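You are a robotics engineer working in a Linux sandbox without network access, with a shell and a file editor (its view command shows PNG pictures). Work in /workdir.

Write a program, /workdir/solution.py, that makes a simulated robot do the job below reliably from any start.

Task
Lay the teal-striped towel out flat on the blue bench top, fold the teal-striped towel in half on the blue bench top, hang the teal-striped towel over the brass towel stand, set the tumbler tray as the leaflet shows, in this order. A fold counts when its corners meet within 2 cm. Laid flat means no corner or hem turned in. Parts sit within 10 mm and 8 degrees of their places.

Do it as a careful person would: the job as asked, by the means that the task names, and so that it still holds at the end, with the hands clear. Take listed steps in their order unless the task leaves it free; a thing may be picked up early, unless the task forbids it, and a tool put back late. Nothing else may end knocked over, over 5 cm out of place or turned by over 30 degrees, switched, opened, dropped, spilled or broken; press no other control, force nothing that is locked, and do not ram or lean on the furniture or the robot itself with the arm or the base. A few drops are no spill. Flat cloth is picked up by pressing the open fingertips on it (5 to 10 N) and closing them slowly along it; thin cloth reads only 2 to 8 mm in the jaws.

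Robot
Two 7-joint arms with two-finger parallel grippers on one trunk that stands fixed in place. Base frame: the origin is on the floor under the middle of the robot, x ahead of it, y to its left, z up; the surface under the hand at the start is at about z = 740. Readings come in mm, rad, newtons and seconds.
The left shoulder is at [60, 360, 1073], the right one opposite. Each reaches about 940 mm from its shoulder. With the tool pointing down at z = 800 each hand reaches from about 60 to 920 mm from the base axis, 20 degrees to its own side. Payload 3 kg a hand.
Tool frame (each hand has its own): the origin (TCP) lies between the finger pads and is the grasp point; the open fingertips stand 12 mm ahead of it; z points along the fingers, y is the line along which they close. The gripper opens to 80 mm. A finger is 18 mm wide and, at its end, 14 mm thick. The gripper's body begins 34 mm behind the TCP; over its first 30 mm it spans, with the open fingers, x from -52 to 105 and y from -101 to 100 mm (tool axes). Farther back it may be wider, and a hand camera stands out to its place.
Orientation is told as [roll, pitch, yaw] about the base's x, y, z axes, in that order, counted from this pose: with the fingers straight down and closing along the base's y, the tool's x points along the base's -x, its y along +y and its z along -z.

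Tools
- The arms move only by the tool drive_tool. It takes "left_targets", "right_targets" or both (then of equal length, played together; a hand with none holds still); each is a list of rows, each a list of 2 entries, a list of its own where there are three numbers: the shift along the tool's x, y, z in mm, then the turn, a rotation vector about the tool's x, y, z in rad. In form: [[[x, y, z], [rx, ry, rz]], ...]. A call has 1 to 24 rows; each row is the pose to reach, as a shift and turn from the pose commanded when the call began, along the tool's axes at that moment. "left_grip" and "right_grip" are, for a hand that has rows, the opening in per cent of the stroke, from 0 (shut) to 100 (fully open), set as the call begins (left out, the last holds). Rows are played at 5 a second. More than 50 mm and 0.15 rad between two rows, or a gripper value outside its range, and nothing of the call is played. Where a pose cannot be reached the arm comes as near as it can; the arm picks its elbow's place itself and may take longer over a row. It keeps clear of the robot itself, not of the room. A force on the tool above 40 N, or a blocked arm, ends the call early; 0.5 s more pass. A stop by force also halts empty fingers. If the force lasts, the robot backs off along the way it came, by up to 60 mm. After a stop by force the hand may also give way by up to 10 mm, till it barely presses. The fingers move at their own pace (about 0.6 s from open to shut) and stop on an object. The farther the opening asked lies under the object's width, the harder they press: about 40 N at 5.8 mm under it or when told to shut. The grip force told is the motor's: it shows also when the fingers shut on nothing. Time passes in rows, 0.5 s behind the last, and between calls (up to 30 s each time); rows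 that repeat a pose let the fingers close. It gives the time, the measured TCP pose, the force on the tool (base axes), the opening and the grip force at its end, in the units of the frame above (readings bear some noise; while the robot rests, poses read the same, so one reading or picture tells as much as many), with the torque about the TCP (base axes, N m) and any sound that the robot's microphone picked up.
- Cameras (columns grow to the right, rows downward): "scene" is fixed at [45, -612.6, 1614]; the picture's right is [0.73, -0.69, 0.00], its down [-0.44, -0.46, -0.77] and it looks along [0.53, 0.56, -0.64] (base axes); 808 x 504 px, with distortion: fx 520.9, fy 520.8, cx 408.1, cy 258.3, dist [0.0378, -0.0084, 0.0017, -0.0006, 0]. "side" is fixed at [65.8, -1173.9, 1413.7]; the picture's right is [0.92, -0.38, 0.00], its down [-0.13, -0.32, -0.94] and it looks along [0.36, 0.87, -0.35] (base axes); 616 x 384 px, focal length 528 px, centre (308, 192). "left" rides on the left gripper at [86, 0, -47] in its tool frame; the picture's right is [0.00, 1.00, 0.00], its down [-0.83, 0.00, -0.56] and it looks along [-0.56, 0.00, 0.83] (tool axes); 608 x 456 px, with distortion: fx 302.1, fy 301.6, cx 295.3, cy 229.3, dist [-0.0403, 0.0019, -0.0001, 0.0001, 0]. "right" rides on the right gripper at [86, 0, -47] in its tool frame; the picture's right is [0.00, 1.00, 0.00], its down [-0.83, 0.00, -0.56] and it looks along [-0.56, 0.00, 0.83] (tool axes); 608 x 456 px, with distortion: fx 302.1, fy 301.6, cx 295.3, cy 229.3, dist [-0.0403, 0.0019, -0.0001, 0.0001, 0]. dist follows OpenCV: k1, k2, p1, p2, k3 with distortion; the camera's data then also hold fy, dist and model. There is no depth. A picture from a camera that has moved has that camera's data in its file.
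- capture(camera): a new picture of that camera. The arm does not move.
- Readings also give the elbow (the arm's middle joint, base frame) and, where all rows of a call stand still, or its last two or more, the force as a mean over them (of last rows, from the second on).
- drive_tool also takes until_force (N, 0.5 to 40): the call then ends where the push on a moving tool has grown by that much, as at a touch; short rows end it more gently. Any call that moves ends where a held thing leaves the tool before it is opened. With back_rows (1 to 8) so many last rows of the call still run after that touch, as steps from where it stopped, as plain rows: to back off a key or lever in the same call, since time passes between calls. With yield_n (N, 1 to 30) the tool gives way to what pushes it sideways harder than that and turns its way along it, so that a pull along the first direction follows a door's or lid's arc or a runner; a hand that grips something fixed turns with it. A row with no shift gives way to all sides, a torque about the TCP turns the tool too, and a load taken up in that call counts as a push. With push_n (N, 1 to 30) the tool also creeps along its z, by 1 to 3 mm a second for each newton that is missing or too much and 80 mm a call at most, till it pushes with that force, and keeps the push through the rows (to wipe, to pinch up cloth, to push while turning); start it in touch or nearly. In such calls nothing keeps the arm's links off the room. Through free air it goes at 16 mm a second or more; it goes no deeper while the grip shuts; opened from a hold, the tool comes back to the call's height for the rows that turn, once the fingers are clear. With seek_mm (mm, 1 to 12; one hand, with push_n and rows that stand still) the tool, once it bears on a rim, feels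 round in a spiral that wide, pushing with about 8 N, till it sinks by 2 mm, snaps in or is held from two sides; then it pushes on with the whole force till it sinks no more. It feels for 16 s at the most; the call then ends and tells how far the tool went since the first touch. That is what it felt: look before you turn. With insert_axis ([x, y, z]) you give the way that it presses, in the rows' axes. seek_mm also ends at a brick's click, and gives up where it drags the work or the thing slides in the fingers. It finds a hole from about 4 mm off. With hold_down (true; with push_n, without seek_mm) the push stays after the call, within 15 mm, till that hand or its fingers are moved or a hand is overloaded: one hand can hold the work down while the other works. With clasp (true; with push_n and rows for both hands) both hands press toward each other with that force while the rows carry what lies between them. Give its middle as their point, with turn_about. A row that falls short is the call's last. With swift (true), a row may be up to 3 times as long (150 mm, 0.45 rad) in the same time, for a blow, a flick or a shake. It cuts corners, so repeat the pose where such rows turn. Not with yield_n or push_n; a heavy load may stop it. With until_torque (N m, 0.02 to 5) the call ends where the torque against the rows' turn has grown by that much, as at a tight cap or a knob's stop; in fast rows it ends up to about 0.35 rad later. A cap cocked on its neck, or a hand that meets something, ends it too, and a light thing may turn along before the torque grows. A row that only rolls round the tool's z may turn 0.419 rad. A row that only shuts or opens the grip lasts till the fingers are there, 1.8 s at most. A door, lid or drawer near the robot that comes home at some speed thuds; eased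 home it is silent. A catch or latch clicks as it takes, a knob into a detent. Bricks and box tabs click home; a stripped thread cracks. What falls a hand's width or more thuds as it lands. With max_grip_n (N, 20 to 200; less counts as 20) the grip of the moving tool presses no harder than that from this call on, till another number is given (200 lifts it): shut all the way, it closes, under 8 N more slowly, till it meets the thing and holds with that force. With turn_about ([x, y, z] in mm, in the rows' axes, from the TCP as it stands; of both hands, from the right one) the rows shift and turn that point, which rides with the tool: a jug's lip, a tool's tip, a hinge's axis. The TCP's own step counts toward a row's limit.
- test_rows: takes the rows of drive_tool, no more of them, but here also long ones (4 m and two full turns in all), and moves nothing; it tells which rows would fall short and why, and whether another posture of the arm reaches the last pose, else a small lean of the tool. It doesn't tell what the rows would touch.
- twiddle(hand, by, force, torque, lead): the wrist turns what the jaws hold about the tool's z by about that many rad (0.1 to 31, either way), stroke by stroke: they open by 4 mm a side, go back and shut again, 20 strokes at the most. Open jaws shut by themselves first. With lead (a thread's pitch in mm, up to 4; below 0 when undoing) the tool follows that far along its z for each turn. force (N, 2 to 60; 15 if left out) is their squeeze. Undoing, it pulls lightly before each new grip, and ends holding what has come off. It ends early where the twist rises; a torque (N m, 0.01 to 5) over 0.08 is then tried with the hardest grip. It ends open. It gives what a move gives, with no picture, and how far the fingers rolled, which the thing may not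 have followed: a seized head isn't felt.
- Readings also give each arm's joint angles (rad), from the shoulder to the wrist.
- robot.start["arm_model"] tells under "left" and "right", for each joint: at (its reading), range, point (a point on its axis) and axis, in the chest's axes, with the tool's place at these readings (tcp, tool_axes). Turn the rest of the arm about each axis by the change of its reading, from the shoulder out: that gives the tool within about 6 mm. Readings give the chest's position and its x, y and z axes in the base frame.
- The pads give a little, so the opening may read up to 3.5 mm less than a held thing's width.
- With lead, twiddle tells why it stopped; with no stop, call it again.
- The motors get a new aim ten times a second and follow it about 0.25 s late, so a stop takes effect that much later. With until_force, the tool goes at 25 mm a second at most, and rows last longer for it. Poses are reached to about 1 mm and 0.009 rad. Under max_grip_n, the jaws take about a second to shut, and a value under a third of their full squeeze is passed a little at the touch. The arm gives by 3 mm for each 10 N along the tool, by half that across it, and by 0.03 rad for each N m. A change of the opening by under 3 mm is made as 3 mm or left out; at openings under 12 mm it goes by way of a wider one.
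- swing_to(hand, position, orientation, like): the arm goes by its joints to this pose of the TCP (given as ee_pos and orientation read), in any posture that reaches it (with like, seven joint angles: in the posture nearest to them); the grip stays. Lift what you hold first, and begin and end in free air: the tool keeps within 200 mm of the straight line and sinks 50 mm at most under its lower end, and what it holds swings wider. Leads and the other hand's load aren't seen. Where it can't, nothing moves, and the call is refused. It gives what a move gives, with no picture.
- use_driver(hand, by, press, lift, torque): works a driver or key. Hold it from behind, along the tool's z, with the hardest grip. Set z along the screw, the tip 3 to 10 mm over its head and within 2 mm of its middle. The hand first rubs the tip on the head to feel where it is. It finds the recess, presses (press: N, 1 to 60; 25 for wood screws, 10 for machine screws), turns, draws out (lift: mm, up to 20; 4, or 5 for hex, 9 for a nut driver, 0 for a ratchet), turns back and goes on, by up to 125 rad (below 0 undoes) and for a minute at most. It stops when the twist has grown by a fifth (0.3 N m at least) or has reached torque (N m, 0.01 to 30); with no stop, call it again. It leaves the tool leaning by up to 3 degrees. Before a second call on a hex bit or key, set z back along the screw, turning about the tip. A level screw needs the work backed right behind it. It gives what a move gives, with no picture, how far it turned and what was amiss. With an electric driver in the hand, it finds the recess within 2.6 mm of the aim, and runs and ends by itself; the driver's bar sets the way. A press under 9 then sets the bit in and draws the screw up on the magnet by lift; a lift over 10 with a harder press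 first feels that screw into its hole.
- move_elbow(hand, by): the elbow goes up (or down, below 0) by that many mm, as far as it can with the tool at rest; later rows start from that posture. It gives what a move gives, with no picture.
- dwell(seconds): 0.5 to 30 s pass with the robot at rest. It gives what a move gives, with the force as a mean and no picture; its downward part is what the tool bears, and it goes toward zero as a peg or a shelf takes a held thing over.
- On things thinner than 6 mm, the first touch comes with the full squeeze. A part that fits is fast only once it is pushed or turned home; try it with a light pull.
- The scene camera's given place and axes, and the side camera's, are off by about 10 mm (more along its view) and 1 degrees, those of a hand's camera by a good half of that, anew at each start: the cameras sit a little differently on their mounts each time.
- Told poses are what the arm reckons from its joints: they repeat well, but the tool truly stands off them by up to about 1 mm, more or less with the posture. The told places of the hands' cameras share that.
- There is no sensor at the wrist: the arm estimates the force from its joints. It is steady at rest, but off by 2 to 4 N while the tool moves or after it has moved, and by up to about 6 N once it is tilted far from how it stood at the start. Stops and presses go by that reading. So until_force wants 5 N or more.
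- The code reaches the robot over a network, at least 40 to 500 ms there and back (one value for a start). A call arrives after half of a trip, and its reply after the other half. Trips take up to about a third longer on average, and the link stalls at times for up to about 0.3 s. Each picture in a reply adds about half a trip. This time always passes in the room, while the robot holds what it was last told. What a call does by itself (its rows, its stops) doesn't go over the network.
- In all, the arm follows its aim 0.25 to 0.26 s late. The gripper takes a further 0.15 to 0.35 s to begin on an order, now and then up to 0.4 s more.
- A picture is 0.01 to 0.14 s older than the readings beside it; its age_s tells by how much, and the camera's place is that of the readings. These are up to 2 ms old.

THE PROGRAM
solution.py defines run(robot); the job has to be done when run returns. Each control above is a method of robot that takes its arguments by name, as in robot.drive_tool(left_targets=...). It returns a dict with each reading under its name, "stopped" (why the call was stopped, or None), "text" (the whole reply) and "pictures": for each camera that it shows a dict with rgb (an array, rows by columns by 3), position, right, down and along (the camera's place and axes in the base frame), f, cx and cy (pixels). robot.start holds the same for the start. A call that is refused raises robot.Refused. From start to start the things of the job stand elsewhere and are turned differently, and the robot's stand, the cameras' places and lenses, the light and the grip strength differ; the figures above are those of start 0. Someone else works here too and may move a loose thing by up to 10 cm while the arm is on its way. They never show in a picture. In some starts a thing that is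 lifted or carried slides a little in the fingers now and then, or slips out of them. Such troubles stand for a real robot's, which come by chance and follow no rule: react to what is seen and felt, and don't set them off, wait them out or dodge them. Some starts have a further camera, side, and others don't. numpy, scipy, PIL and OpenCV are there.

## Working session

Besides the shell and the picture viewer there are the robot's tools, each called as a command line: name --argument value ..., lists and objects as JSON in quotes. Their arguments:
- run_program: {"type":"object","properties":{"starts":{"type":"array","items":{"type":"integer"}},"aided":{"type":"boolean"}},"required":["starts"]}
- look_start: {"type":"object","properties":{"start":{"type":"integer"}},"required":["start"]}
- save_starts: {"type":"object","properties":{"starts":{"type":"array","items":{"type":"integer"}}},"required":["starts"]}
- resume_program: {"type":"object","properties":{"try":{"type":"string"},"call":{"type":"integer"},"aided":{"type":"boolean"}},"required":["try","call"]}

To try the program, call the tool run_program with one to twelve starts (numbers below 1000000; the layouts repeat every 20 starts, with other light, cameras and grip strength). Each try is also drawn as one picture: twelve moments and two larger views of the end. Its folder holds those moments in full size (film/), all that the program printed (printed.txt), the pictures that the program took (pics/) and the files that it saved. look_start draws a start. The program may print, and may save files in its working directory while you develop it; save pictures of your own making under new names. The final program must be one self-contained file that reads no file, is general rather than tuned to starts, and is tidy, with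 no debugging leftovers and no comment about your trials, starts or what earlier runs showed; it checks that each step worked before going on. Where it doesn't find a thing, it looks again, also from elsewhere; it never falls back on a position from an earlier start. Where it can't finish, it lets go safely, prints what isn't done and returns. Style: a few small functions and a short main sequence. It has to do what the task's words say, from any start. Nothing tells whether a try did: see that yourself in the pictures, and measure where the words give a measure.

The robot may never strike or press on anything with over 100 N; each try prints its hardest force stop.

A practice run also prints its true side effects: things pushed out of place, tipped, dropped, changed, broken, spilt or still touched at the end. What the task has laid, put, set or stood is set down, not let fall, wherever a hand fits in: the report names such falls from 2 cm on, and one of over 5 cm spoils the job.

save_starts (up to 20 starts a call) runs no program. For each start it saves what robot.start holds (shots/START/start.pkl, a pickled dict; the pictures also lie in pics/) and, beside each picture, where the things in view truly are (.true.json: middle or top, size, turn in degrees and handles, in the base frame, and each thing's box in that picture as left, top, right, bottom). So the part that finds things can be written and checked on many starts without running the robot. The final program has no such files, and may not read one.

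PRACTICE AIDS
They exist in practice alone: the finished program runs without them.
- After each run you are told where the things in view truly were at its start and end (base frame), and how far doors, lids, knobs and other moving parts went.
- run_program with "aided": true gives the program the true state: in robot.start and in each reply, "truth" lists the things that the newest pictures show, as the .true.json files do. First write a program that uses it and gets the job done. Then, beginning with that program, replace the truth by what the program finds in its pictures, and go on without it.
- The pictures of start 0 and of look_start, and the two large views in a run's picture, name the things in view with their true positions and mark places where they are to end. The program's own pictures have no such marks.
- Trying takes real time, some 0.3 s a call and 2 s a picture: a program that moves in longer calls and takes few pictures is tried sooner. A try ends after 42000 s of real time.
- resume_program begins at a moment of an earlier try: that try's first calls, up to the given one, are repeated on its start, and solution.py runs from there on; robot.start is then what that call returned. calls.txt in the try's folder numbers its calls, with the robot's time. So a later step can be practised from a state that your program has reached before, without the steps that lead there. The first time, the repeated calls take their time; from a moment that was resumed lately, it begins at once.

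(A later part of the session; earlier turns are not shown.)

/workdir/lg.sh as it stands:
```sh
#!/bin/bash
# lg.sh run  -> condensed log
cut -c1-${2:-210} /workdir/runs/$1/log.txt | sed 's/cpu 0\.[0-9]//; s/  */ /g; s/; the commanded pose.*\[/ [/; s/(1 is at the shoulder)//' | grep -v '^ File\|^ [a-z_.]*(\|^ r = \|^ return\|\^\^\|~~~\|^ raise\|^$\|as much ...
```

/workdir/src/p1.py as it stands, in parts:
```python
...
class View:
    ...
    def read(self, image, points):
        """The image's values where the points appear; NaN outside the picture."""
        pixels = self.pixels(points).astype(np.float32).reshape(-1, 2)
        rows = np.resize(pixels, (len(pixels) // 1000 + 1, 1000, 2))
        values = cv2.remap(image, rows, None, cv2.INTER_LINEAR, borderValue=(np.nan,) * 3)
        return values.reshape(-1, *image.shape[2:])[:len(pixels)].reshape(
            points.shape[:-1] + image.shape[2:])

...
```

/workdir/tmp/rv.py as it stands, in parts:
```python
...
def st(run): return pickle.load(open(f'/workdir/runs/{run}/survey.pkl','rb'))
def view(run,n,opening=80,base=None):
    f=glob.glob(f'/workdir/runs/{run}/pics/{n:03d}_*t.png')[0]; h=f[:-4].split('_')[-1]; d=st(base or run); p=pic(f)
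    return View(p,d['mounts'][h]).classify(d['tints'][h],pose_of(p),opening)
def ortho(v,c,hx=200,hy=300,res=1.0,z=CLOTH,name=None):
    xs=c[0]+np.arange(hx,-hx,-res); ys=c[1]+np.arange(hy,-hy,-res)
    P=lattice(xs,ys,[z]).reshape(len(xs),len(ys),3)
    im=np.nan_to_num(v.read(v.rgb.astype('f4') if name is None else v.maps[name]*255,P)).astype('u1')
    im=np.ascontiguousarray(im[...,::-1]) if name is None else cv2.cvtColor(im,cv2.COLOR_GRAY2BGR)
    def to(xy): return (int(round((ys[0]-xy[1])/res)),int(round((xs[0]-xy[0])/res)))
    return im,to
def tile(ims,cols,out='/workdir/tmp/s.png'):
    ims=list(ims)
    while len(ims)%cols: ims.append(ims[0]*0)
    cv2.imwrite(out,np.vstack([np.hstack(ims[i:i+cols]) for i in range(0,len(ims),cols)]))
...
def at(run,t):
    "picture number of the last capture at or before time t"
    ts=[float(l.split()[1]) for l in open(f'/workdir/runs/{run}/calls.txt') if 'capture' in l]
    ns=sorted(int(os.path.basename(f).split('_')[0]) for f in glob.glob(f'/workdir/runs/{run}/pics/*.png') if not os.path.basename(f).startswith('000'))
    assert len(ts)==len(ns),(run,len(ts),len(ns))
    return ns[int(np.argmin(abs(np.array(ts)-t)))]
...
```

```bash
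cd /workdir && cat src/p6.py; cat f.sh; cat tmp/pp.py; cat tmp/rv.py
```

```text
# ------------------------------------------------------------ setting the tray

HOVER = BENCH + 180                        # the hand looks at a thing from this height
MAT_REACH, MAT_LEAN = 72, 43               # from the fingers to a held mat's lower edge; its lean
GLASS_GRIP = 63                            # the grip's distance from a glass's mouth
YAWS = sorted(range(-60, 151, 15), key=lambda yaw: abs(yaw - 30))


def glance(cell, xy, distance, yaw):
    """The right camera's slanted view of a spot, if possible along a yaw."""
    ways = [[viewpoint(xy, distance + extra, other, 25, 10)]
            for extra in (0, 120) for other in sorted(YAWS, key=lambda other: abs(other - yaw))]
    cell.go("right", ways, 80, "look at the bench", enough=25)
    return cell.look("right")


def find(cell, name, models, span, taken=()):
    """Look for a thing from one side after another, until a look agrees with its noted place or
    with the look before, and note it anew. Gives the number of the model that fits, and the view."""
    spots, earlier = bench_spots(cell), [cell.places[name]] * len(models)
    spots = spots[np.linalg.norm(spots - cell.places[name][:2], axis=1) < span]
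    for spot in taken:
        spots = spots[np.linalg.norm(spots - spot, axis=1) > MAT_RADIUS + 10]
    for look, yaw in enumerate(np.roll([30, 105, -45, 75], -cell.setbacks)):
        view = glance(cell, cell.places[name], 180 + span + 30 * look, yaw)
        matches = [search([view], model, spots, range(0, 360, 15))[0] for model in models]
        fits = [fit - np.linalg.norm(place[:2] - other[:2]) / 50 for (place, fit), other in zip(matches, earlier)]
        if max(fits) > 0.48:
            cell.note(name, matches[np.argmax(fits)].place)
            return np.argmax(fits), view
        earlier = [match.place if match.score > 0.5 else other for match, other in zip(matches, earlier)]
    raise Setback("the %s was not found" % name)


def hover_over(cell, poses, opening, name):
    """Bring the hand over the first of the poses that it can go down to; gives that and the view."""
    ways = [[shifted(pose, dz=HOVER - pose[2]), pose] for pose in poses]
    return cell.go("right", ways, opening, "take the " + name, [name], 10)[-1], cell.look("right")


def pick_up(cell, name, pose, width, rise=50):
    cell.move({"right": [shifted(pose, dz=40)]})
    if cell.move({"right": [pose]}, step=3, until_force=8):
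        cell.move({"right": [shifted(cell.pose("right"), dz=1.5)]})
    cell.grip("right", 0, max_grip_n=30)
    if abs(cell.width("right") - width) > 4:
        raise Setback("the fingers missed the " + name)
    cell.load, cell.taken_at = name, pose
    cell.bodies.pop(name, None)
    cell.move({"right": [shifted(pose, dz=rise)]}, step=20)


def set_down(cell, poses, opening):
    """Carry the load to the first of the poses that has room, and lower it until it touches."""
    name = cell.load
    ways = [[shifted(pose, dz=45), pose] for pose in poses]
    pose = cell.go("right", ways, opening, "set the %s down" % name, ["tray"], 10)[-1]
    cell.move({"right": [shifted(pose, dz=20)]}, step=15)
    if not cell.move({"right": [shifted(pose, dz=-20)]}, step=3, until_force=5):
        raise Setback("the %s did not touch down" % name)
    cell.note(name, pose[[0, 1, 5]])
    cell.load = None


def open_and_rise(cell, opening, hand="right"):
    cell.grip(hand, opening)
    pose = backed_off(cell.pose(hand), 40)
    cell.move({hand: [pose, shifted(pose, dz=40)]}, step=20)


def ring_spot(cell, side):
    """The middle of the tray's left (1) or right (-1) ring."""
    tray = cell.places["tray"]
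    return tray[:2] + side * RING_OFFSET * unit(wrap(tray[2], 90, 180))


def take_racked_mat(cell):
    """Take a mat out of the rack by its faces; tells whether it did, or found the rack moved."""
    height = MAT_CENTRE + MAT_REACH - MAT_RADIUS
    for slot in SLOTS:
        place = np.array([*put([[0, slot, 0]], cell.places["rack"])[0, :2], cell.places["rack"][2]])
        poses = [hand_pose(place, height, wrap(place[2], middle, 180)) for middle in (20, 130)]
        pose, view = hover_over(cell, poses, 24, "rack")
        place, fit = locate([view], rim_model(), pose[[0, 1, 5]], 12, 8)
        if fit > 0.5:
            pick_up(cell, "mat", hand_pose(place, height, place[2]), 5, HOVER - height)
            return True
    with suppress(Setback):
        find(cell, "rack", [rack_model(SLOTS), rack_model(SLOTS[:1])], 150)
        return False
    cell.note("mat", cell.places["rack"])
    raise Setback("the rack shows no mat")


def lay_mat(cell, spot):
    """Stand the mat's edge in a ring, leaning, and let it sink flat on the opening fingers."""
    edges = [hand_pose(spot + MAT_RADIUS * unit(yaw + 90 * lean), TRAY_FLOOR + 2, yaw, 0, lean * MAT_LEAN)
             for yaw in YAWS for lean in (1, -1)]
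    set_down(cell, [backed_off(edge, MAT_REACH) for edge in edges], 76)
    cell.move({"right": [shifted(cell.pose("right"), dz=1.5)]}, 40, hold=3)
    cell.grip("right", 76)
    cell.move({"right": [backed_off(cell.pose("right"), 24)]}, step=6)
    cell.move({"right": [shifted(cell.pose("right"), dz=60)]})


def draw_mat_clear(cell, middle):
    """Slide a mat away from the things round it and from the bench's edge."""
    others = np.r_[cell.obstacles(["mat"])[:, :2], [ring_spot(cell, side) for side in (-1, 0, 1)],
                   lattice([cell.front + 10], range(-800, 600, 20))]
    ways = sorted(map(unit, range(0, 360, 20)), key=lambda way: -np.linalg.norm(others - middle - 50 * way, axis=1).min())
    slide(cell, "right", [(middle + 24 * way, middle + 84 * way) for way in ways[:6]], 0, force=4, step=3)


def move_fallen_mat(cell, spot, taken):
    """Take a mat that lies flat by its rim, and put it in a ring."""
    models = [mat_model(BENCH + 6), mat_model(MAT_TOP + 2)]
    try:
        find(cell, "mat", models, 250, taken)
    except Setback:
        del cell.bodies["mat"]
        raise
    place, yaws = cell.places["mat"], YAWS
    offset = min(place[:2] - rod(ring_spot(cell, -1), ring_spot(cell, 1), 20), key=np.linalg.norm)
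    if np.linalg.norm(offset) < 75:        # it lies on a rim of the tray, and is taken where it crosses that
        yaws = sorted(YAWS, key=lambda yaw: abs(wrap(yaw - bearing(offset), 0, 180)))
        yaws = yaws if np.linalg.norm(offset) < 47 else yaws[:4]
        del cell.bodies["tray"]
    try:
        pose, view = hover_over(cell, [hand_pose(place, BENCH + 12, yaw) for yaw in yaws], 80, "mat")
    except OutOfReach:
        return draw_mat_clear(cell, place[:2])
    pose[:2] = max((locate([view], model, place, 15) for model in models), key=lambda match: match.score).place[:2]
    pick_up(cell, "mat", pose, 2 * MAT_RADIUS - 3)
    set_down(cell, [hand_pose(spot, MAT_TOP + 9, yaw) for yaw in YAWS], 80)
    open_and_rise(cell, 80)


def mat_step(cell, side, filled):
    """Tells whether a ring has its mat; if not, does the next thing toward that."""
    view = find(cell, "tray", [tray_model()], 120)[1]
    spot = ring_spot(cell, side)
    place, fit = locate([view], mat_model(MAT_TOP), np.array([*spot, 0]), 24)
    off = np.linalg.norm(spot - place[:2]) if fit > 0.45 else np.inf
    if off < (4.5 if cell.touch_ups < 3 else 7):
        cell.bodies.pop("mat", None)
        return True
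    if fit > 0.45:
        cell.note("mat", place)
    if off < 12:
        cell.touch_ups += 1
        slide(cell, "right", [(place[:2], spot)], 0, force=5, step=2)
    elif "mat" in cell.bodies:
        move_fallen_mat(cell, spot, [ring_spot(cell, other) for other in filled])
    elif take_racked_mat(cell):
        lay_mat(cell, spot)
    return False


def stand_up(cell, colour):
    """Pick up a glass that lies on its side and stand it mouth down on a free spot. If the hand
    has no room to lean as that takes, only lay the glass there."""
    def grip_pose(from_mouth, turn, pitch):
        spot = put([[GLASS_HEIGHT / 2 - from_mouth, 0, BENCH + glass_radius(from_mouth)]], cell.places[colour])[0]
        return hand_pose(spot, spot[2], wrap(cell.places[colour][2] + turn, MID_YAW["right"]), pitch)

    upright = {52: -42, -24: 70}           # the hand's pitch with the glass lying, and with it standing
    others = itertools.product((42, 63, 22, 75, 12), (180, 0), (0, 15, -15, 30, 45, 58))
    poses = [grip_pose(*grip) for grip in [(GLASS_GRIP, 180, 52), (GLASS_GRIP, 0, -24), *others]]
    pose = hover_over(cell, poses, 80, colour)[0]
    z, pitch = pose[[2, 4]]
    pick_up(cell, colour, pose, 2 * (z - BENCH), 150 if pitch in upright else 60)
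    if pitch in upright:
        z, pitch = BENCH + GLASS_GRIP, upright[pitch]
    free = lattice(cell.front + np.array([220, 140]), cell.places["tray"][1] + np.array([260, 340, 180]), YAWS[::2])
    set_down(cell, [hand_pose(place, z, place[2], pitch) for place in free], 80)
    open_and_rise(cell, 80)


def glass_step(cell, colour, side):
    """Tells whether a glass stands on its mat; if not, does the next thing toward that."""
    find(cell, "tray", [tray_model()], 120)
    models = [lying_model(colour), standing_model(colour, BENCH), standing_model(colour, MAT_TOP)]
    if find(cell, colour, models, 160)[0] == 0:
        return stand_up(cell, colour)
    spot = ring_spot(cell, side)
    floor = MAT_TOP if np.linalg.norm(cell.places[colour][:2] - spot) < 45 else BENCH
    pitch = np.interp(np.linalg.norm(spot - SHOULDER["right"][:2]), [215, 275], [30, 15])
    poses = [hand_pose(cell.places[colour], floor + GLASS_GRIP, yaw, pitch) for yaw in YAWS]
    pose, view = hover_over(cell, poses, 80, colour)
    place, fit = locate([view], standing_model(colour, floor), pose[[0, 1, 5]], 15, 16)
    if fit < 0.55:
        raise Setback("the %s glass has been moved" % colour)
    if np.linalg.norm(place[:2] - spot) < 6:
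        cell.note(colour, place)
        return True
    pick_up(cell, colour, hand_pose(place, pose[2], pose[5], pitch), 50)
    set_down(cell, [hand_pose(spot, MAT_TOP + GLASS_GRIP, yaw, pitch) for yaw in YAWS], 72)
    return open_and_rise(cell, 72)
#!/bin/bash
# f.sh run [width] -> log without tracebacks
/workdir/lg.sh $1 260 | cut -c1-${2:-170} | grep -v 'Traceback\|^ [a-z]* *[a-z]*[ =(].*[^0-9.]$\|run_path\|^ usable\|^ [a-z_, ]* = \|^ lambda\|^ push_n'
import cv2,glob,sys,numpy as np
# pp.py scale cols run:n,n,n run:n
sc,cols=float(sys.argv[1]),int(sys.argv[2]); ims=[]
for a in sys.argv[3:]:
    r,ns=a.split(':')
    for n in ns.split(','):
        f=glob.glob(f'/workdir/runs/{r}/pics/{int(n):03d}_*.png')[0]; im=cv2.resize(cv2.imread(f),(608,456)); cv2.putText(im,r[-3:]+':'+n,(5,22),0,.7,(0,0,255),2); ims.append(im)
while len(ims)%cols: ims.append(ims[0]*0)
cv2.imwrite('/workdir/tmp/s.png',cv2.resize(np.vstack([np.hstack(ims[i:i+cols]) for i in range(0,len(ims),cols)]),None,fx=sc,fy=sc,interpolation=cv2.INTER_AREA))
# offline views of run pictures
import pickle,time,glob,json,sys
exec(''.join(open(f).read() for f in sorted(glob.glob('/workdir/src/p[1-9].py'))))
np.set_printoptions(precision=1,suppress=True,linewidth=200)
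sys.path.insert(0,'/workdir'); from lib0 import pic
NOM=np.array([[0,1,0],[-0.829,0,-0.559],[-0.559,0,0.829]]).T
def pose_of(p):
    R=np.column_stack([p[k] for k in('right','down','along')])@NOM.T
    return np.r_[p['position']-R@CAMERA,Rotation.from_matrix(R@np.diag([-1,1,-1])).as_euler('xyz',degrees=True)]
def st(run): return pickle.load(open(f'/workdir/runs/{run}/survey.pkl','rb'))
def view(run,n,opening=80,base=None):
    f=glob.glob(f'/workdir/runs/{run}/pics/{n:03d}_*t.png')[0]; h=f[:-4].split('_')[-1]; d=st(base or run); p=pic(f)
    return View(p,d['mounts'][h]).classify(d['tints'][h],pose_of(p),opening)
def ortho(v,c,hx=200,hy=300,res=1.0,z=CLOTH,name=None):
    xs=c[0]+np.arange(hx,-hx,-res); ys=c[1]+np.arange(hy,-hy,-res)
    P=lattice(xs,ys,[z]).reshape(len(xs),len(ys),3)
    im=np.nan_to_num(v.read(v.rgb.astype('f4') if name is None else v.maps[name]*255,P)).astype('u1')
    im=np.ascontiguousarray(im[...,::-1]) if name is None else cv2.cvtColor(im,cv2.COLOR_GRAY2BGR)
    def to(xy): return (int(round((ys[0]-xy[1])/res)),int(round((xs[0]-xy[0])/res)))
    return im,to
def tile(ims,cols,out='/workdir/tmp/s.png'):
    ims=list(ims)
    while len(ims)%cols: ims.append(ims[0]*0)
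    cv2.imwrite(out,np.vstack([np.hstack(ims[i:i+cols]) for i in range(0,len(ims),cols)]))
import re,os
def at(run,t):
    "picture number of the last capture at or before time t"
    ts=[float(l.split()[1]) for l in open(f'/workdir/runs/{run}/calls.txt') if 'capture' in l]
    ns=sorted(int(os.path.basename(f).split('_')[0]) for f in glob.glob(f'/workdir/runs/{run}/pics/*.png') if not os.path.basename(f).startswith('000'))
    assert len(ts)==len(ns),(run,len(ts),len(ns))
    return ns[int(np.argmin(abs(np.array(ts)-t)))]
def flats(pattern):
    for f in sorted(glob.glob(f'/workdir/runs/{pattern}/log.txt')):
        run=f.split('/')[-2]
        for l in open(f):
            m=re.match(r'\[ *([\d.]+)\] flat \[(.*?)\] \[(.*?)\] \[(.*?)\]',l)
            if m: yield run,float(m[1]),np.array(eval(m[2])),np.array(m[3].split(),float),np.array(m[4].split(),float).reshape(4,2)
```

```bash
cd /workdir && ./f.sh 081_start701 200 | grep -v "locate\|posture\| edge -\?1 " | head -120
```

```text
[ 9.9] CHECKPOINT survey
[ 20.7] flat [0.88, 0.7, 0.48, 0.52] [308. 314. 314. 308.] [529. 151. 519. -47. 538. 147. 519. -50.]
[ 20.7] plan_flat corners [536. 120. 0.] L [ 450. 100. 1134. 0. 9. -0.] 0.0 R [ 420. -450. 1120. 0. 0. 32.] 80.0 
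[ 34.3] pinch left L [530. 149. 756. 0. 0. -96.] 3.8 R [ 420. -450. 1120. 0. 0. 32.] 80.0 
[ 53.2] slide right L [529. 266. 827. -0. -1. -90.] 3.8 R [458. -15. 854. 0. 0. -18.] 0.0 
[ 67.8] pinch right L [529. 266. 827. -0. -1. -90.] 3.8 R [475. -28. 756. -0. -0. 72.] 3.8 
[ 67.8] take_near_edge L [529. 266. 827. -0. -1. -90.] 3.8 R [475. -28. 756. -0. -0. 72.] 3.8 
[ 83.5] spread L [432. 325. 773. -0. 39. -90.] 3.8 R [434. -83. 772. -0. 0. 90.] 3.5 
[ 94.2] flat [0.9, 0.81, 0.84, 0.67] [19. 27. 7. 27.] [414. 336. 426. -98. 670. 342. 657. -92.]
[ 94.2] blunt [ 5. 4. 4. 30.]
[109.3] slide right L [ 492. 120. 1135. 0. 9. 0.] 0.0 R [643. -55. 852. -0. 0. 65.] 0.0 
[109.3] untuck L [ 492. 120. 1135. 0. 9. 0.] 0.0 R [643. -55. 852. -0. 0. 65.] 0.0 
[114.2] flat [0.91, 0.85, 0.85, 0.72] [19. 21. 10. 21.] [413. 336. 425. -99. 670. 342. 661. -88.]
[114.2] blunt [ 4. 6. 5. 29.]
[128.5] slide right L [ 497. 122. 1134. -0. 9. 0.] 0.0 R [643. -56. 852. -0. 0. 65.] 0.0 
[128.5] untuck L [ 497. 122. 1134. -0. 9. 0.] 0.0 R [643. -56. 852. -0. 0. 65.] 0.0 
[133.2] flat [0.91, 0.85, 0.85, 0.72] [20. 21. 12. 21.] [414. 336. 425. -99. 670. 341. 661. -87.]
[133.2] blunt [ 3. 7. 5. 29.]
[147.9] slide right L [ 498. 122. 1134. -0. 9. 0.] 0.0 R [643. -59. 851. 0. 0. 65.] 0.0 
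[147.9] untuck L [ 498. 122. 1134. -0. 9. 0.] 0.0 R [643. -59. 851. 0. 0. 65.] 0.0 
[152.6] flat [0.91, 0.85, 0.85, 0.7] [22. 24. 10. 24.] [414. 335. 424. -99. 671. 342. 658. -88.]
[152.6] blunt [ 4. 8. 4. 27.]
[167.5] slide right L [ 498. 122. 1134. 0. 9. 0.] 0.0 R [645. -58. 852. 0. 0. 65.] 0.0 
[167.5] untuck L [ 498. 122. 1134. 0. 9. 0.] 0.0 R [645. -58. 852. 0. 0. 65.] 0.0 
[172.3] flat [0.92, 0.86, 0.86, 0.69] [22. 21. 13. 22.] [414. 336. 424. -99. 670. 342. 661. -85.]
[172.3] blunt [ 3. 8. 4. 26.]
[185.7] slide right L [ 498. 122. 1134. -0. 9. 0.] 0.0 R [646. -61. 851. 0. 0. 65.] 0.0 
[185.7] untuck L [ 498. 122. 1134. -0. 9. 0.] 0.0 R [646. -61. 851. 0. 0. 65.] 0.0 
[190.3] flat [0.92, 0.83, 0.85, 0.67] [22. 22. 14. 22.] [414. 336. 426. -99. 670. 342. 662. -84.]
[190.3] blunt [ 3. 7. 4. 25.]
[203.6] slide right L [ 498. 124. 1134. -0. 9. 0.] 0.0 R [647. -62. 852. 0. 0. 65.] 0.0 
[203.6] untuck L [ 498. 124. 1134. -0. 9. 0.] 0.0 R [647. -62. 852. 0. 0. 65.] 0.0 
[208.3] flat [0.91, 0.85, 0.84, 0.67] [24. 25. 13. 25.] [414. 335. 425. -99. 670. 341. 658. -85.]
[208.3] plan_flat edge [536. 120. 0.] L [ 498. 124. 1134. 0. 9. 0.] 0.0 R [ 419. -448. 1120. -0. -0. 32.] 80.0 
[221.0] pinch left L [418. 330. 758. 0. 10. -72.] 2.6 R [ 418. -448. 1120. -0. -0. 32.] 80.0 
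[232.5] missed right [420. -89. 761. 0. 0. 91.] [420. -89. 91.]
[245.4] missed right [413. -82. 759. -3. 0. 83.] [409. -85. 83.]
[260.4] missed right [406. -75. 757. -5. -0. 78.] [400. -82. 78.]
[275.4] pinch right L [418. 330. 758. 0. 10. -72.] 2.6 R [413. -76. 759. -8. -0. 81.] 4.8 
 [281.9] stop/sound: stopped in row 6 (right hand): the held thing left the tool []
[281.9] SETBACK stopped in row 6 (right hand): the held thing left the tool; the commanded pose is now the measured one flat_step>lay_anew>spread>carry>move
[301.2] trail left L [495. 260. 840. 0. -0. -90.] 2.6 R [ 419. -450. 1119. 0. 0. 32.] 80.0 
[308.4] put_down L [474. 260. 810. -0. -0. -90.] 44.2 R [ 419. -450. 1119. 0. 0. 32.] 80.0 
[308.4] lay_down L [474. 260. 810. -0. -0. -90.] 44.2 R [ 419. -450. 1119. 0. 0. 32.] 80.0 
[320.9] flat [0.59, 0.47, 0.54, 0.83] [290. 279. 279. 290.] [487. 287. 422. 58. 473. 283. 556. 78.]
[320.9] plan_flat diagonal [536. 85. 0.] L [ 499. 100. 1136. 0. 16. -0.] 0.0 R [ 421. -450. 1120. 0. 0. 32.] 80.0 
[340.6] pinch left L [560. 76. 756. 0. 0. -3.] 6.1 R [ 420. -450. 1119. 0. 0. 32.] 80.0 
[340.6] take_any_end left L [560. 76. 756. 0. 0. -3.] 6.1 R [ 420. -450. 1119. 0. 0. 32.] 80.0 
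[356.0] trail left L [495. 261. 840. 0. 0. -90.] 5.8 R [ 420. -450. 1120. 0. -0. 32.] 80.0 
[372.6] pinch right L [495. 261. 840. 0. 0. -90.] 5.8 R [547. 15. 759. -0. 0. 164.] 5.1 
[378.9] put_down L [473. 260. 807. 0. 0. -90.] 43.8 R [547. 15. 759. -0. 0. 164.] 4.8 
[396.5] trail right L [ 421. 451. 1120. -0. -0. -33.] 79.7 R [495. -59. 840. -0. -0. 90.] 4.5 
[414.8] pinch left L [ 561. 124. 757. 0. 0. -152.] 5.8 R [495. -59. 841. -0. -0. 90.] 4.5 
[431.2] spread L [434. 304. 772. 0. 24. -90.] 5.4 R [ 436. -133. 772. -1. 0. 90.] 4.5 
[440.7] flat [0.42, 0.41, 0.89, 0.45] [242. 238. 242. 238.] [ 620. 233. 388. -121. 636. 231. 408. -120.]
[440.7] plan_flat edge [536. 120. 0.] L [ 541. 85. 1136. 0. 16. 0.] 0.0 R [ 422. -450. 1120. 0. 0. 33.] 80.0 
[455.0] pinch left L [ 635. 222. 757. -0. -0. -101.] 4.2 R [ 422. -450. 1120. 0. 0. 33.] 80.0 
[468.2] pinch right L [ 635. 222. 757. 0. -0. -101.] 4.2 R [ 422. -122. 762. 0. -0. 53.] 8.0 
[482.2] spread L [433. 341. 772. 1. 45. -90.] 3.8 R [ 434. -100. 772. -0. 0. 90.] 6.7 
[500.4] flat [0.89, 0.88, 0.9, 0.93] [ 41. 127. 69. 127.] [ 385. 359. 385. -83. 595. 305. 509. -126.]
[500.4] plan_flat edge [536. 120. 0.] L [ 540. 119. 1136. 0. 16. 0.] 0.0 R [ 420. -450. 1120. 0. -0. 32.] 79.7 
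[513.4] pinch left L [597. 299. 758. -0. 10. -92.] 3.8 R [ 420. -450. 1120. 0. -0. 32.] 79.7 
[530.4] missed right [ 514. -112. 762. 0. -0. 77.] [ 514. -112. 77.]
[541.6] missed right [ 511. -110. 763. 3. 0. 82.] [ 513. -112. 82.]
[552.6] missed right [ 506. -106. 763. 6. 0. 80.] [ 512. -112. 80.]
[563.8] missed right [ 504. -102. 765. 10. 0. 81.] [ 512. -111. 81.]
[574.7] missed right [ 502. -103. 765. 10. -0. 81.] [ 509. -117. 81.]
[576.0] SETBACK the fingers did not catch the towel flat_step>lay_anew>pinch_loose>pinch
[583.6] put_down L [574. 300. 807. -0. 10. -92.] 44.2 R [ 509. -104. 802. 10. -0. 81.] 35.8 
[583.6] lay_down L [574. 300. 807. -0. 10. -92.] 44.2 R [ 509. -104. 802. 10. -0. 81.] 35.8 
[596.9] flat [0.88, 0.92, 0.82, 0.89] [ 50. 128. 66. 128.] [ 404. 361. 391. -84. 605. 305. 514. -125.]
[596.9] plan_flat diagonal [536. 85. 0.] L [ 444. 120. 1126. 0. 2. 0.] 0.0 R [ 420. -450. 1120. 0. 0. 32.] 80.0 
[622.4] pinch right L [ 422. 450. 1119. -0. 0. -33.] 80.0 R [ 518. -132. 762. 0. -0. -38.] 2.2 
[622.4] take_any_end right L [ 422. 450. 1119. -0. 0. -33.] 80.0 R [ 518. -132. 762. 0. -0. -38.] 2.2 
[640.0] trail right L [ 420. 450. 1120. -0. 0. -32.] 80.0 R [496. -61. 840. 0. 0. 90.] 2.2 
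[657.2] missed left [456. 267. 756. 0. 0. -38.] [455. 267. -38.]
[670.8] missed left [457. 270. 756. -3. -0. -15.] [453. 274. -15.]
[682.1] missed left [459. 268. 756. -5. -0. -5.] [454. 274. -5.]
[693.4] missed left [460. 259. 756. -7. 0. 4.] [451. 269. 4.]
[696.1] SETBACK the fingers did not catch the towel flat_step>lay_anew>take_diagonal>take_lowest_corner>pinch_loose>pinch
[706.9] put_down L [451. 268. 856. 0. 0. 4.] 43.8 R [474. -61. 813. 1. 0. 89.] 44.2 
[706.9] lay_down L [451. 268. 856. 0. 0. 4.] 43.8 R [474. -61. 813. 1. 0. 89.] 44.2 
[719.0] flat [0.9, 0.91, 0.61, 0.74] [200. 197. 200. 197.] [ 454. 257. 453. -138. 512. 264. 513. -127.]
[719.0] plan_flat edge [536. 120. 0.] L [ 452. 100. 1135. 0. 9. 0.] 0.0 R [ 421. -449. 1120. 0. 0. 33.] 80.0 
[732.4] pinch left L [458. 253. 757. 0. -1. -84.] 8.6 R [ 421. -449. 1120. 0. 0. 33.] 80.0 
[751.9] pinch right L [457. 253. 758. -0. -1. -84.] 8.6 R [ 444. -113. 768. -0. -0. 93.] 9.0 
[766.4] spread L [431. 336. 773. -0. 45. -90.] 8.6 R [ 435. -100. 773. 0. 0. 90.] 4.5 
[781.0] flat [0.58, 0.68, 0.86, 0.4] [250. 78. 350. 350.] [ 401. 338. 398. -119. 624. 249. 594. 164.]
[781.0] plan_flat edge [536. 120. 0.] L [ 492. 119. 1133. 0. 9. -0.] 0.0 R [ 420. -449. 1121. 0. -0. 33.] 80.0 
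[796.0] pinch left L [ 625. 247. 758. 0. -0. -110.] 4.2 R [ 420. -449. 1121. 0. -0. 33.] 80.0 
[809.2] SETBACK the fingers did not catch the towel flat_step>lay_anew>pinch_loose>pinch
[817.2] put_down L [ 602. 248. 804. 0. -0. -109.] 44.2 R [ 403. -113. 856. 0. 0. 27.] 44.2 
[817.2] lay_down L [ 602. 248. 804. 0. -0. -109.] 44.2 R [ 403. -113. 856. 0. 0. 27.] 44.2 
[831.5] flat [0.51, 0.66, 0.87, 0.39] [248. 76. 351. 351.] [ 406. 344. 397. -119. 633. 246. 597. 164.]
[831.5] plan_flat diagonal [536. 85. 0.] L [ 541. 120. 1137. -0. 16. 0.] 0.0 R [ 419. -450. 1120. 0. 0. 32.] 80.0 
[849.9] pinch right L [ 421. 449. 1120. -0. -0. -33.] 80.0 R [ 401. -104. 758. 0. -0. 46.] 8.0 
[849.9] take_any_end right L [ 421. 449. 1120. -0. -0. -33.] 80.0 R [ 401. -104. 758. 0. -0. 46.] 8.0 
[867.3] trail right L [ 419. 451. 1120. 0. 0. -32.] 80.0 R [496. -61. 840. -0. 0. 90.] 7.0 
[880.8] pinch left L [430. 175. 758. 0. -1. -73.] 3.8 R [496. -60. 840. -0. 0. 90.] 7.0 
[887.2] put_down L [431. 175. 758. 0. -1. -73.] 3.8 R [473. -60. 812. 0. 0. 90.] 44.2 
[905.1] trail left L [496. 259. 840. 0. -0. -90.] 3.5 R [ 421. -449. 1121. 0. -0. 32.] 80.0 
[922.2] pinch right L [496. 259. 840. 0. -0. -90.] 3.5 R [434. -2. 757. 0. 0. 12.] 3.2 
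[938.8] spread L [434. 305. 772. 0. 24. -90.] 3.5 R [ 434. -134. 771. 0. -0. 90.] 3.2 
[948.8] flat [0.48, 0.51, 0.9, 0.89] [137. 186. 218. 218.] [ 468. 303. 516. -105. 647. 191. 635. -30.]
[948.8] plan_flat edge [536. 120. 0.] L [ 542. 86. 1138. -0. 16. 0.] 0.0 R [ 420. -450. 1120. 0. 0. 33.] 80.0 
[963.8] pinch left L [ 648. 189. 757. 0. 0. -120.] 4.2 R [ 420. -450. 1120. 0. 0. 33.] 80.0 
[976.5] pinch right L [ 648. 189. 758. 0. 0. -120.] 4.2 R [533. -96. 765. 0. -0. 37.] 3.8 
[992.2] spread L [433. 342. 772. 1. 45. -90.] 4.2 R [434. -98. 772. -0. 0. 90.] 2.9 
[1006.4] flat [0.56, 0.87, 0.91, 0.51] [ 70. 253. 55. 253.] [381. 343. 384. -96. 624. 292. 389. -96.]
[1006.4] plan_flat edge [536. 120. 0.] L [ 541. 120. 1137. -0. 16. -0.] 0.0 R [ 420. -452. 1118. 0. -0. 33.] 80.0 
[1020.5] pinch left L [ 626. 289. 757. 0. 0. -100.] 4.2 R [ 420. -452. 1118. 0. -0. 33.] 80.0 
[1036.3] pinch right L [ 626. 289. 757. 0. 0. -100.] 4.2 R [544. -25. 759. 0. 0. 118.] 2.9 
[1041.7] SETBACK the hands hold too short a piece of the towel flat_step>lay_anew>spread
[1056.1] put_down L [446. 252. 814. 0. 0. -90.] 44.2 R [445. -51. 818. 0. 1. 89.] 44.2 
[1056.1] lay_down L [446. 252. 814. 0. 0. -90.] 44.2 R [445. -51. 818. 0. 1. 89.] 44.2 
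[1062.8] SETBACK the hands hold too short a piece of the towel towel_steps>persist
[1066.4] lay_down L [445. 252. 894. 0. 0. -90.] 66.2 R [444. -51. 898. -0. 1. 89.] 66.2 
[1073.5] flat [0.85, 0.46, 0.88, 0.4] [367. 167. 349. 367.] [435. 259. 437. -53. 543. 273. 557. 183.]
[1073.5] plan_flat diagonal [536. 85. 0.] L [ 452. 99. 1135. 0. 9. -0.] 0.0 R [ 422. -450. 1120. 0. 0. 33.] 80.0 
[1086.6] pinch left L [437. 254. 762. 0. -0. -16.] 7.7 R [ 420. -450. 1120. -0. 0. 32.] 80.0 
```

```bash
cd /workdir && cat > tmp/t20.py <<'E'
exec(open('/workdir/tmp/rv.py').read())
run='081_start701'
d=st(run); print(d['places'],d['front'])
ims=[]
for t in (94.2,114.2,208.3):
    n=at(run,t); print(n)
    v=view(run,n,0)
    im,to=ortho(v,[560,50],220,330,1.0); ims.append(im)
    im,to=ortho(v,[650,-80],55,82.5,0.25); ims.append(im)
tile(ims,2)
E
python3 tmp/t20.py
```

```text
{'leaflet': array([ 797.7, -136. ,   -0.5]), 'stand': array([608.8, 410. ,  -0.2]), 'tray': array([ 479.4, -162. ,   84.7]), 'rack': array([ 719.3, -202.5,   20.8]), 'green': array([ 741.3, -302.5,    0. ]), 'brown': array([ 657.2, -333.1,    0. ])} 366
71
86
155
```

View /workdir/tmp/s.png

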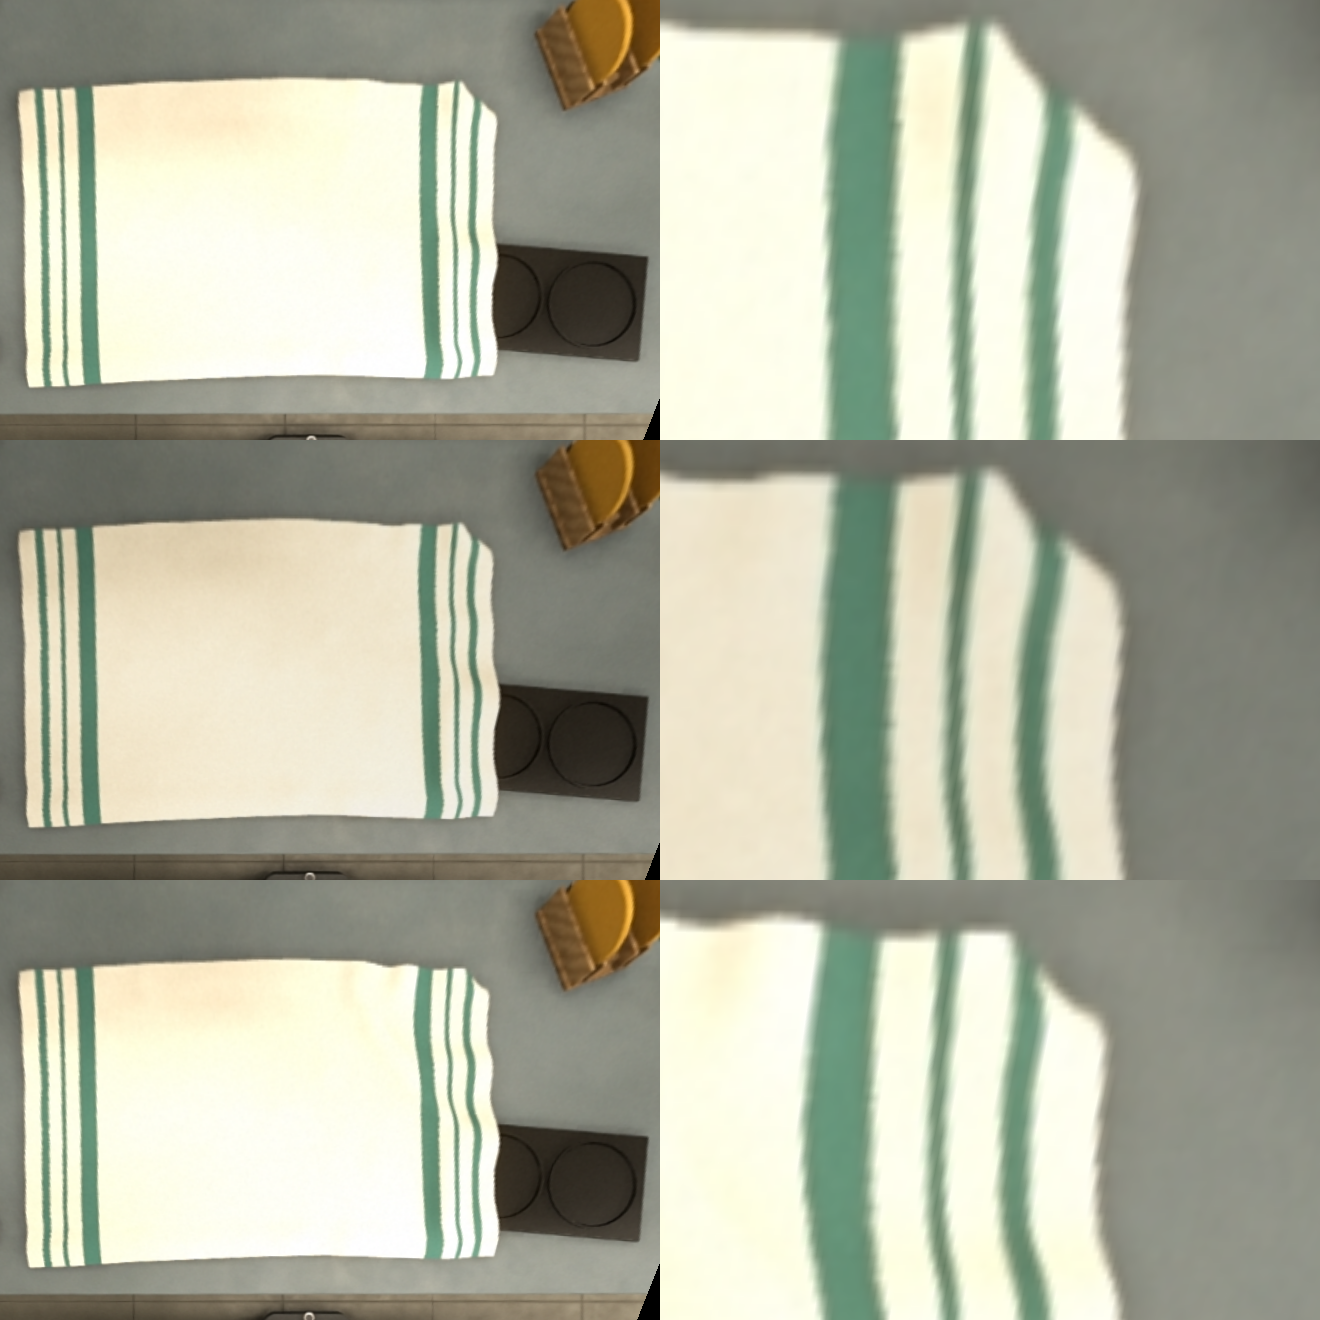

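```bash
cd /workdir && for f in runs/0{43,44,45,46,47,48,49,5*,6*,7*,8*}_*/log.txt; do if grep -q untuck $f; then echo $f $(grep "blunt\|untuck L\|plan_flat\|smooth L" $f | sed -E 's/.*blunt (\[.*\])/\1/; s/.*untuck.*/U/; s/.*plan_flat ([a-z]*).*/LIFT-\1/; s/.*smooth.*/S/' | tr -d '.' | tr '\n' ' '); fi; done 2>/dev/null | cut -c1-330; ls runs | wc -l; df -h /workdir | tail -1
```

```text
runs/043_start1/log.txt LIFT- [ 3 18 3 22] [ 3 18 4 6] [2 8 6 3] [2 6 4 5] [2 6 5 3]
runs/043_start10/log.txt LIFT- [33 4 4 3] [5 5 6 4]
runs/043_start5/log.txt LIFT- [32 6 4 5] [3 5 3 5] [5 3 3 6] [3 4 4 4] [3 1 3 5] [2 3 4 4] [2 5 3 4]
runs/043_start9/log.txt LIFT- [15 6 5 6] [3 6 6 4] [3 4 7 3]
runs/045_start12/log.txt LIFT- [10 13 3 3] [9 9 3 2] [10 9 3 0]
runs/046_start13/log.txt LIFT- LIFT- LIFT- [21 5 2 3] [20 7 4 4] [5 7 3 3]
runs/048_start12/log.txt LIFT- LIFT- [4 3 4 2] [26 3 3 2] [25 3 3 2] [25 3 6 3] [23 2 3 3]
runs/048_start13/log.txt LIFT- LIFT- LIFT- LIFT- LIFT- [ 6 12 5 2] [ 6 10 7 3]
runs/048_start17/log.txt LIFT- LIFT- [ 3 12 3 2] [4 9 4 3] [4 2 2 5] [5 3 2 3]
runs/048_start3/log.txt LIFT- LIFT- LIFT- [ 2 4 3 26] [3 4 3 5] [2 5 4 5] [2 3 6 5]
runs/049_start209/log.txt LIFT-first [25 8 4 5] [3 8 5 4] [3 8 5 6]
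runs/054_start305/log.txt LIFT-first [30 6 5 5] [6 5 4 6] [6 5 4 5] [5 6 5 5] [6 6 6 8] [6 5 5 5] LIFT-edge [5 5 4 6]
runs/054_start329/log.txt LIFT-first [8 8 2 6] [5 8 3 6] [7 7 0 4] [ 8 4 3 10] [ 8 5 2 12] [ 6 4 3 11] LIFT-edge [ 6 5 2 12] [7 5 3 9] [ 6 5 2 12] [ 6 6 2 11] [5 7 2 5] [6 6 3 8] LIFT-edge
runs/060_start409/log.txt LIFT-first [10 4 5 3] LIFT-edge [11 3 5 4] LIFT-edge [23 4 5 4] [2 3 6 3] LIFT-diagonal LIFT-edge LIFT-edge LIFT-diagonal LIFT-edge LIFT-edge LIFT-diagonal LIFT-edge LIFT-edge LIFT-diagonal LIFT-diagonal LIFT-diagonal LIFT-diagonal LIFT-diagonal LIFT-diagonal LIFT-edge [3 9 3 3] [3 2 3 3] [5 2 4 2]
runs/061_start500/log.txt LIFT-corners [30 4 4 4] [1 5 6 4] [3 2 6 5]
runs/061_start529/log.txt LIFT-corners [39 9 4 7] [31 7 5 6] [4 8 3 7] [3 9 4 6]
runs/068_start609/log.txt LIFT-corners [14 6 5 6] [8 6 4 6] LIFT-edge [9 3 4 6] LIFT-edge [8 2 4 5] LIFT-diagonal LIFT-edge [0 3 7 8] [0 3 6 9] [0 4 8 9] [2 2 8 7]
runs/068_start618/log.txt LIFT-corners [24 7 3 6] [5 8 3 6]
runs/081_start701/log.txt LIFT-corners [ 5 4 4 30] [ 4 6 5 29] [ 3 7 5 29] [ 4 8 4 27] [ 3 8 4 26] [ 3 7 4 25] LIFT-edge LIFT-diagonal LIFT-edge LIFT-edge LIFT-diagonal LIFT-edge LIFT-edge LIFT-diagonal LIFT-edge LIFT-edge LIFT-diagonal [ 3 28 6 2] [4 8 4 2] [3 7 4 0] [3 9 3 2] [3 9 4 2]
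runs/081_start703/log.txt LIFT-corners [31 2 6 2] [5 2 6 2] [5 3 6 4]
runs/081_start708/log.txt LIFT-corners LIFT-diagonal LIFT-edge [1 3 2 8] [ 3 2 2 12] [3 2 4 9]
279
/dev/vda        252G  3.4G   78G   5% /
```

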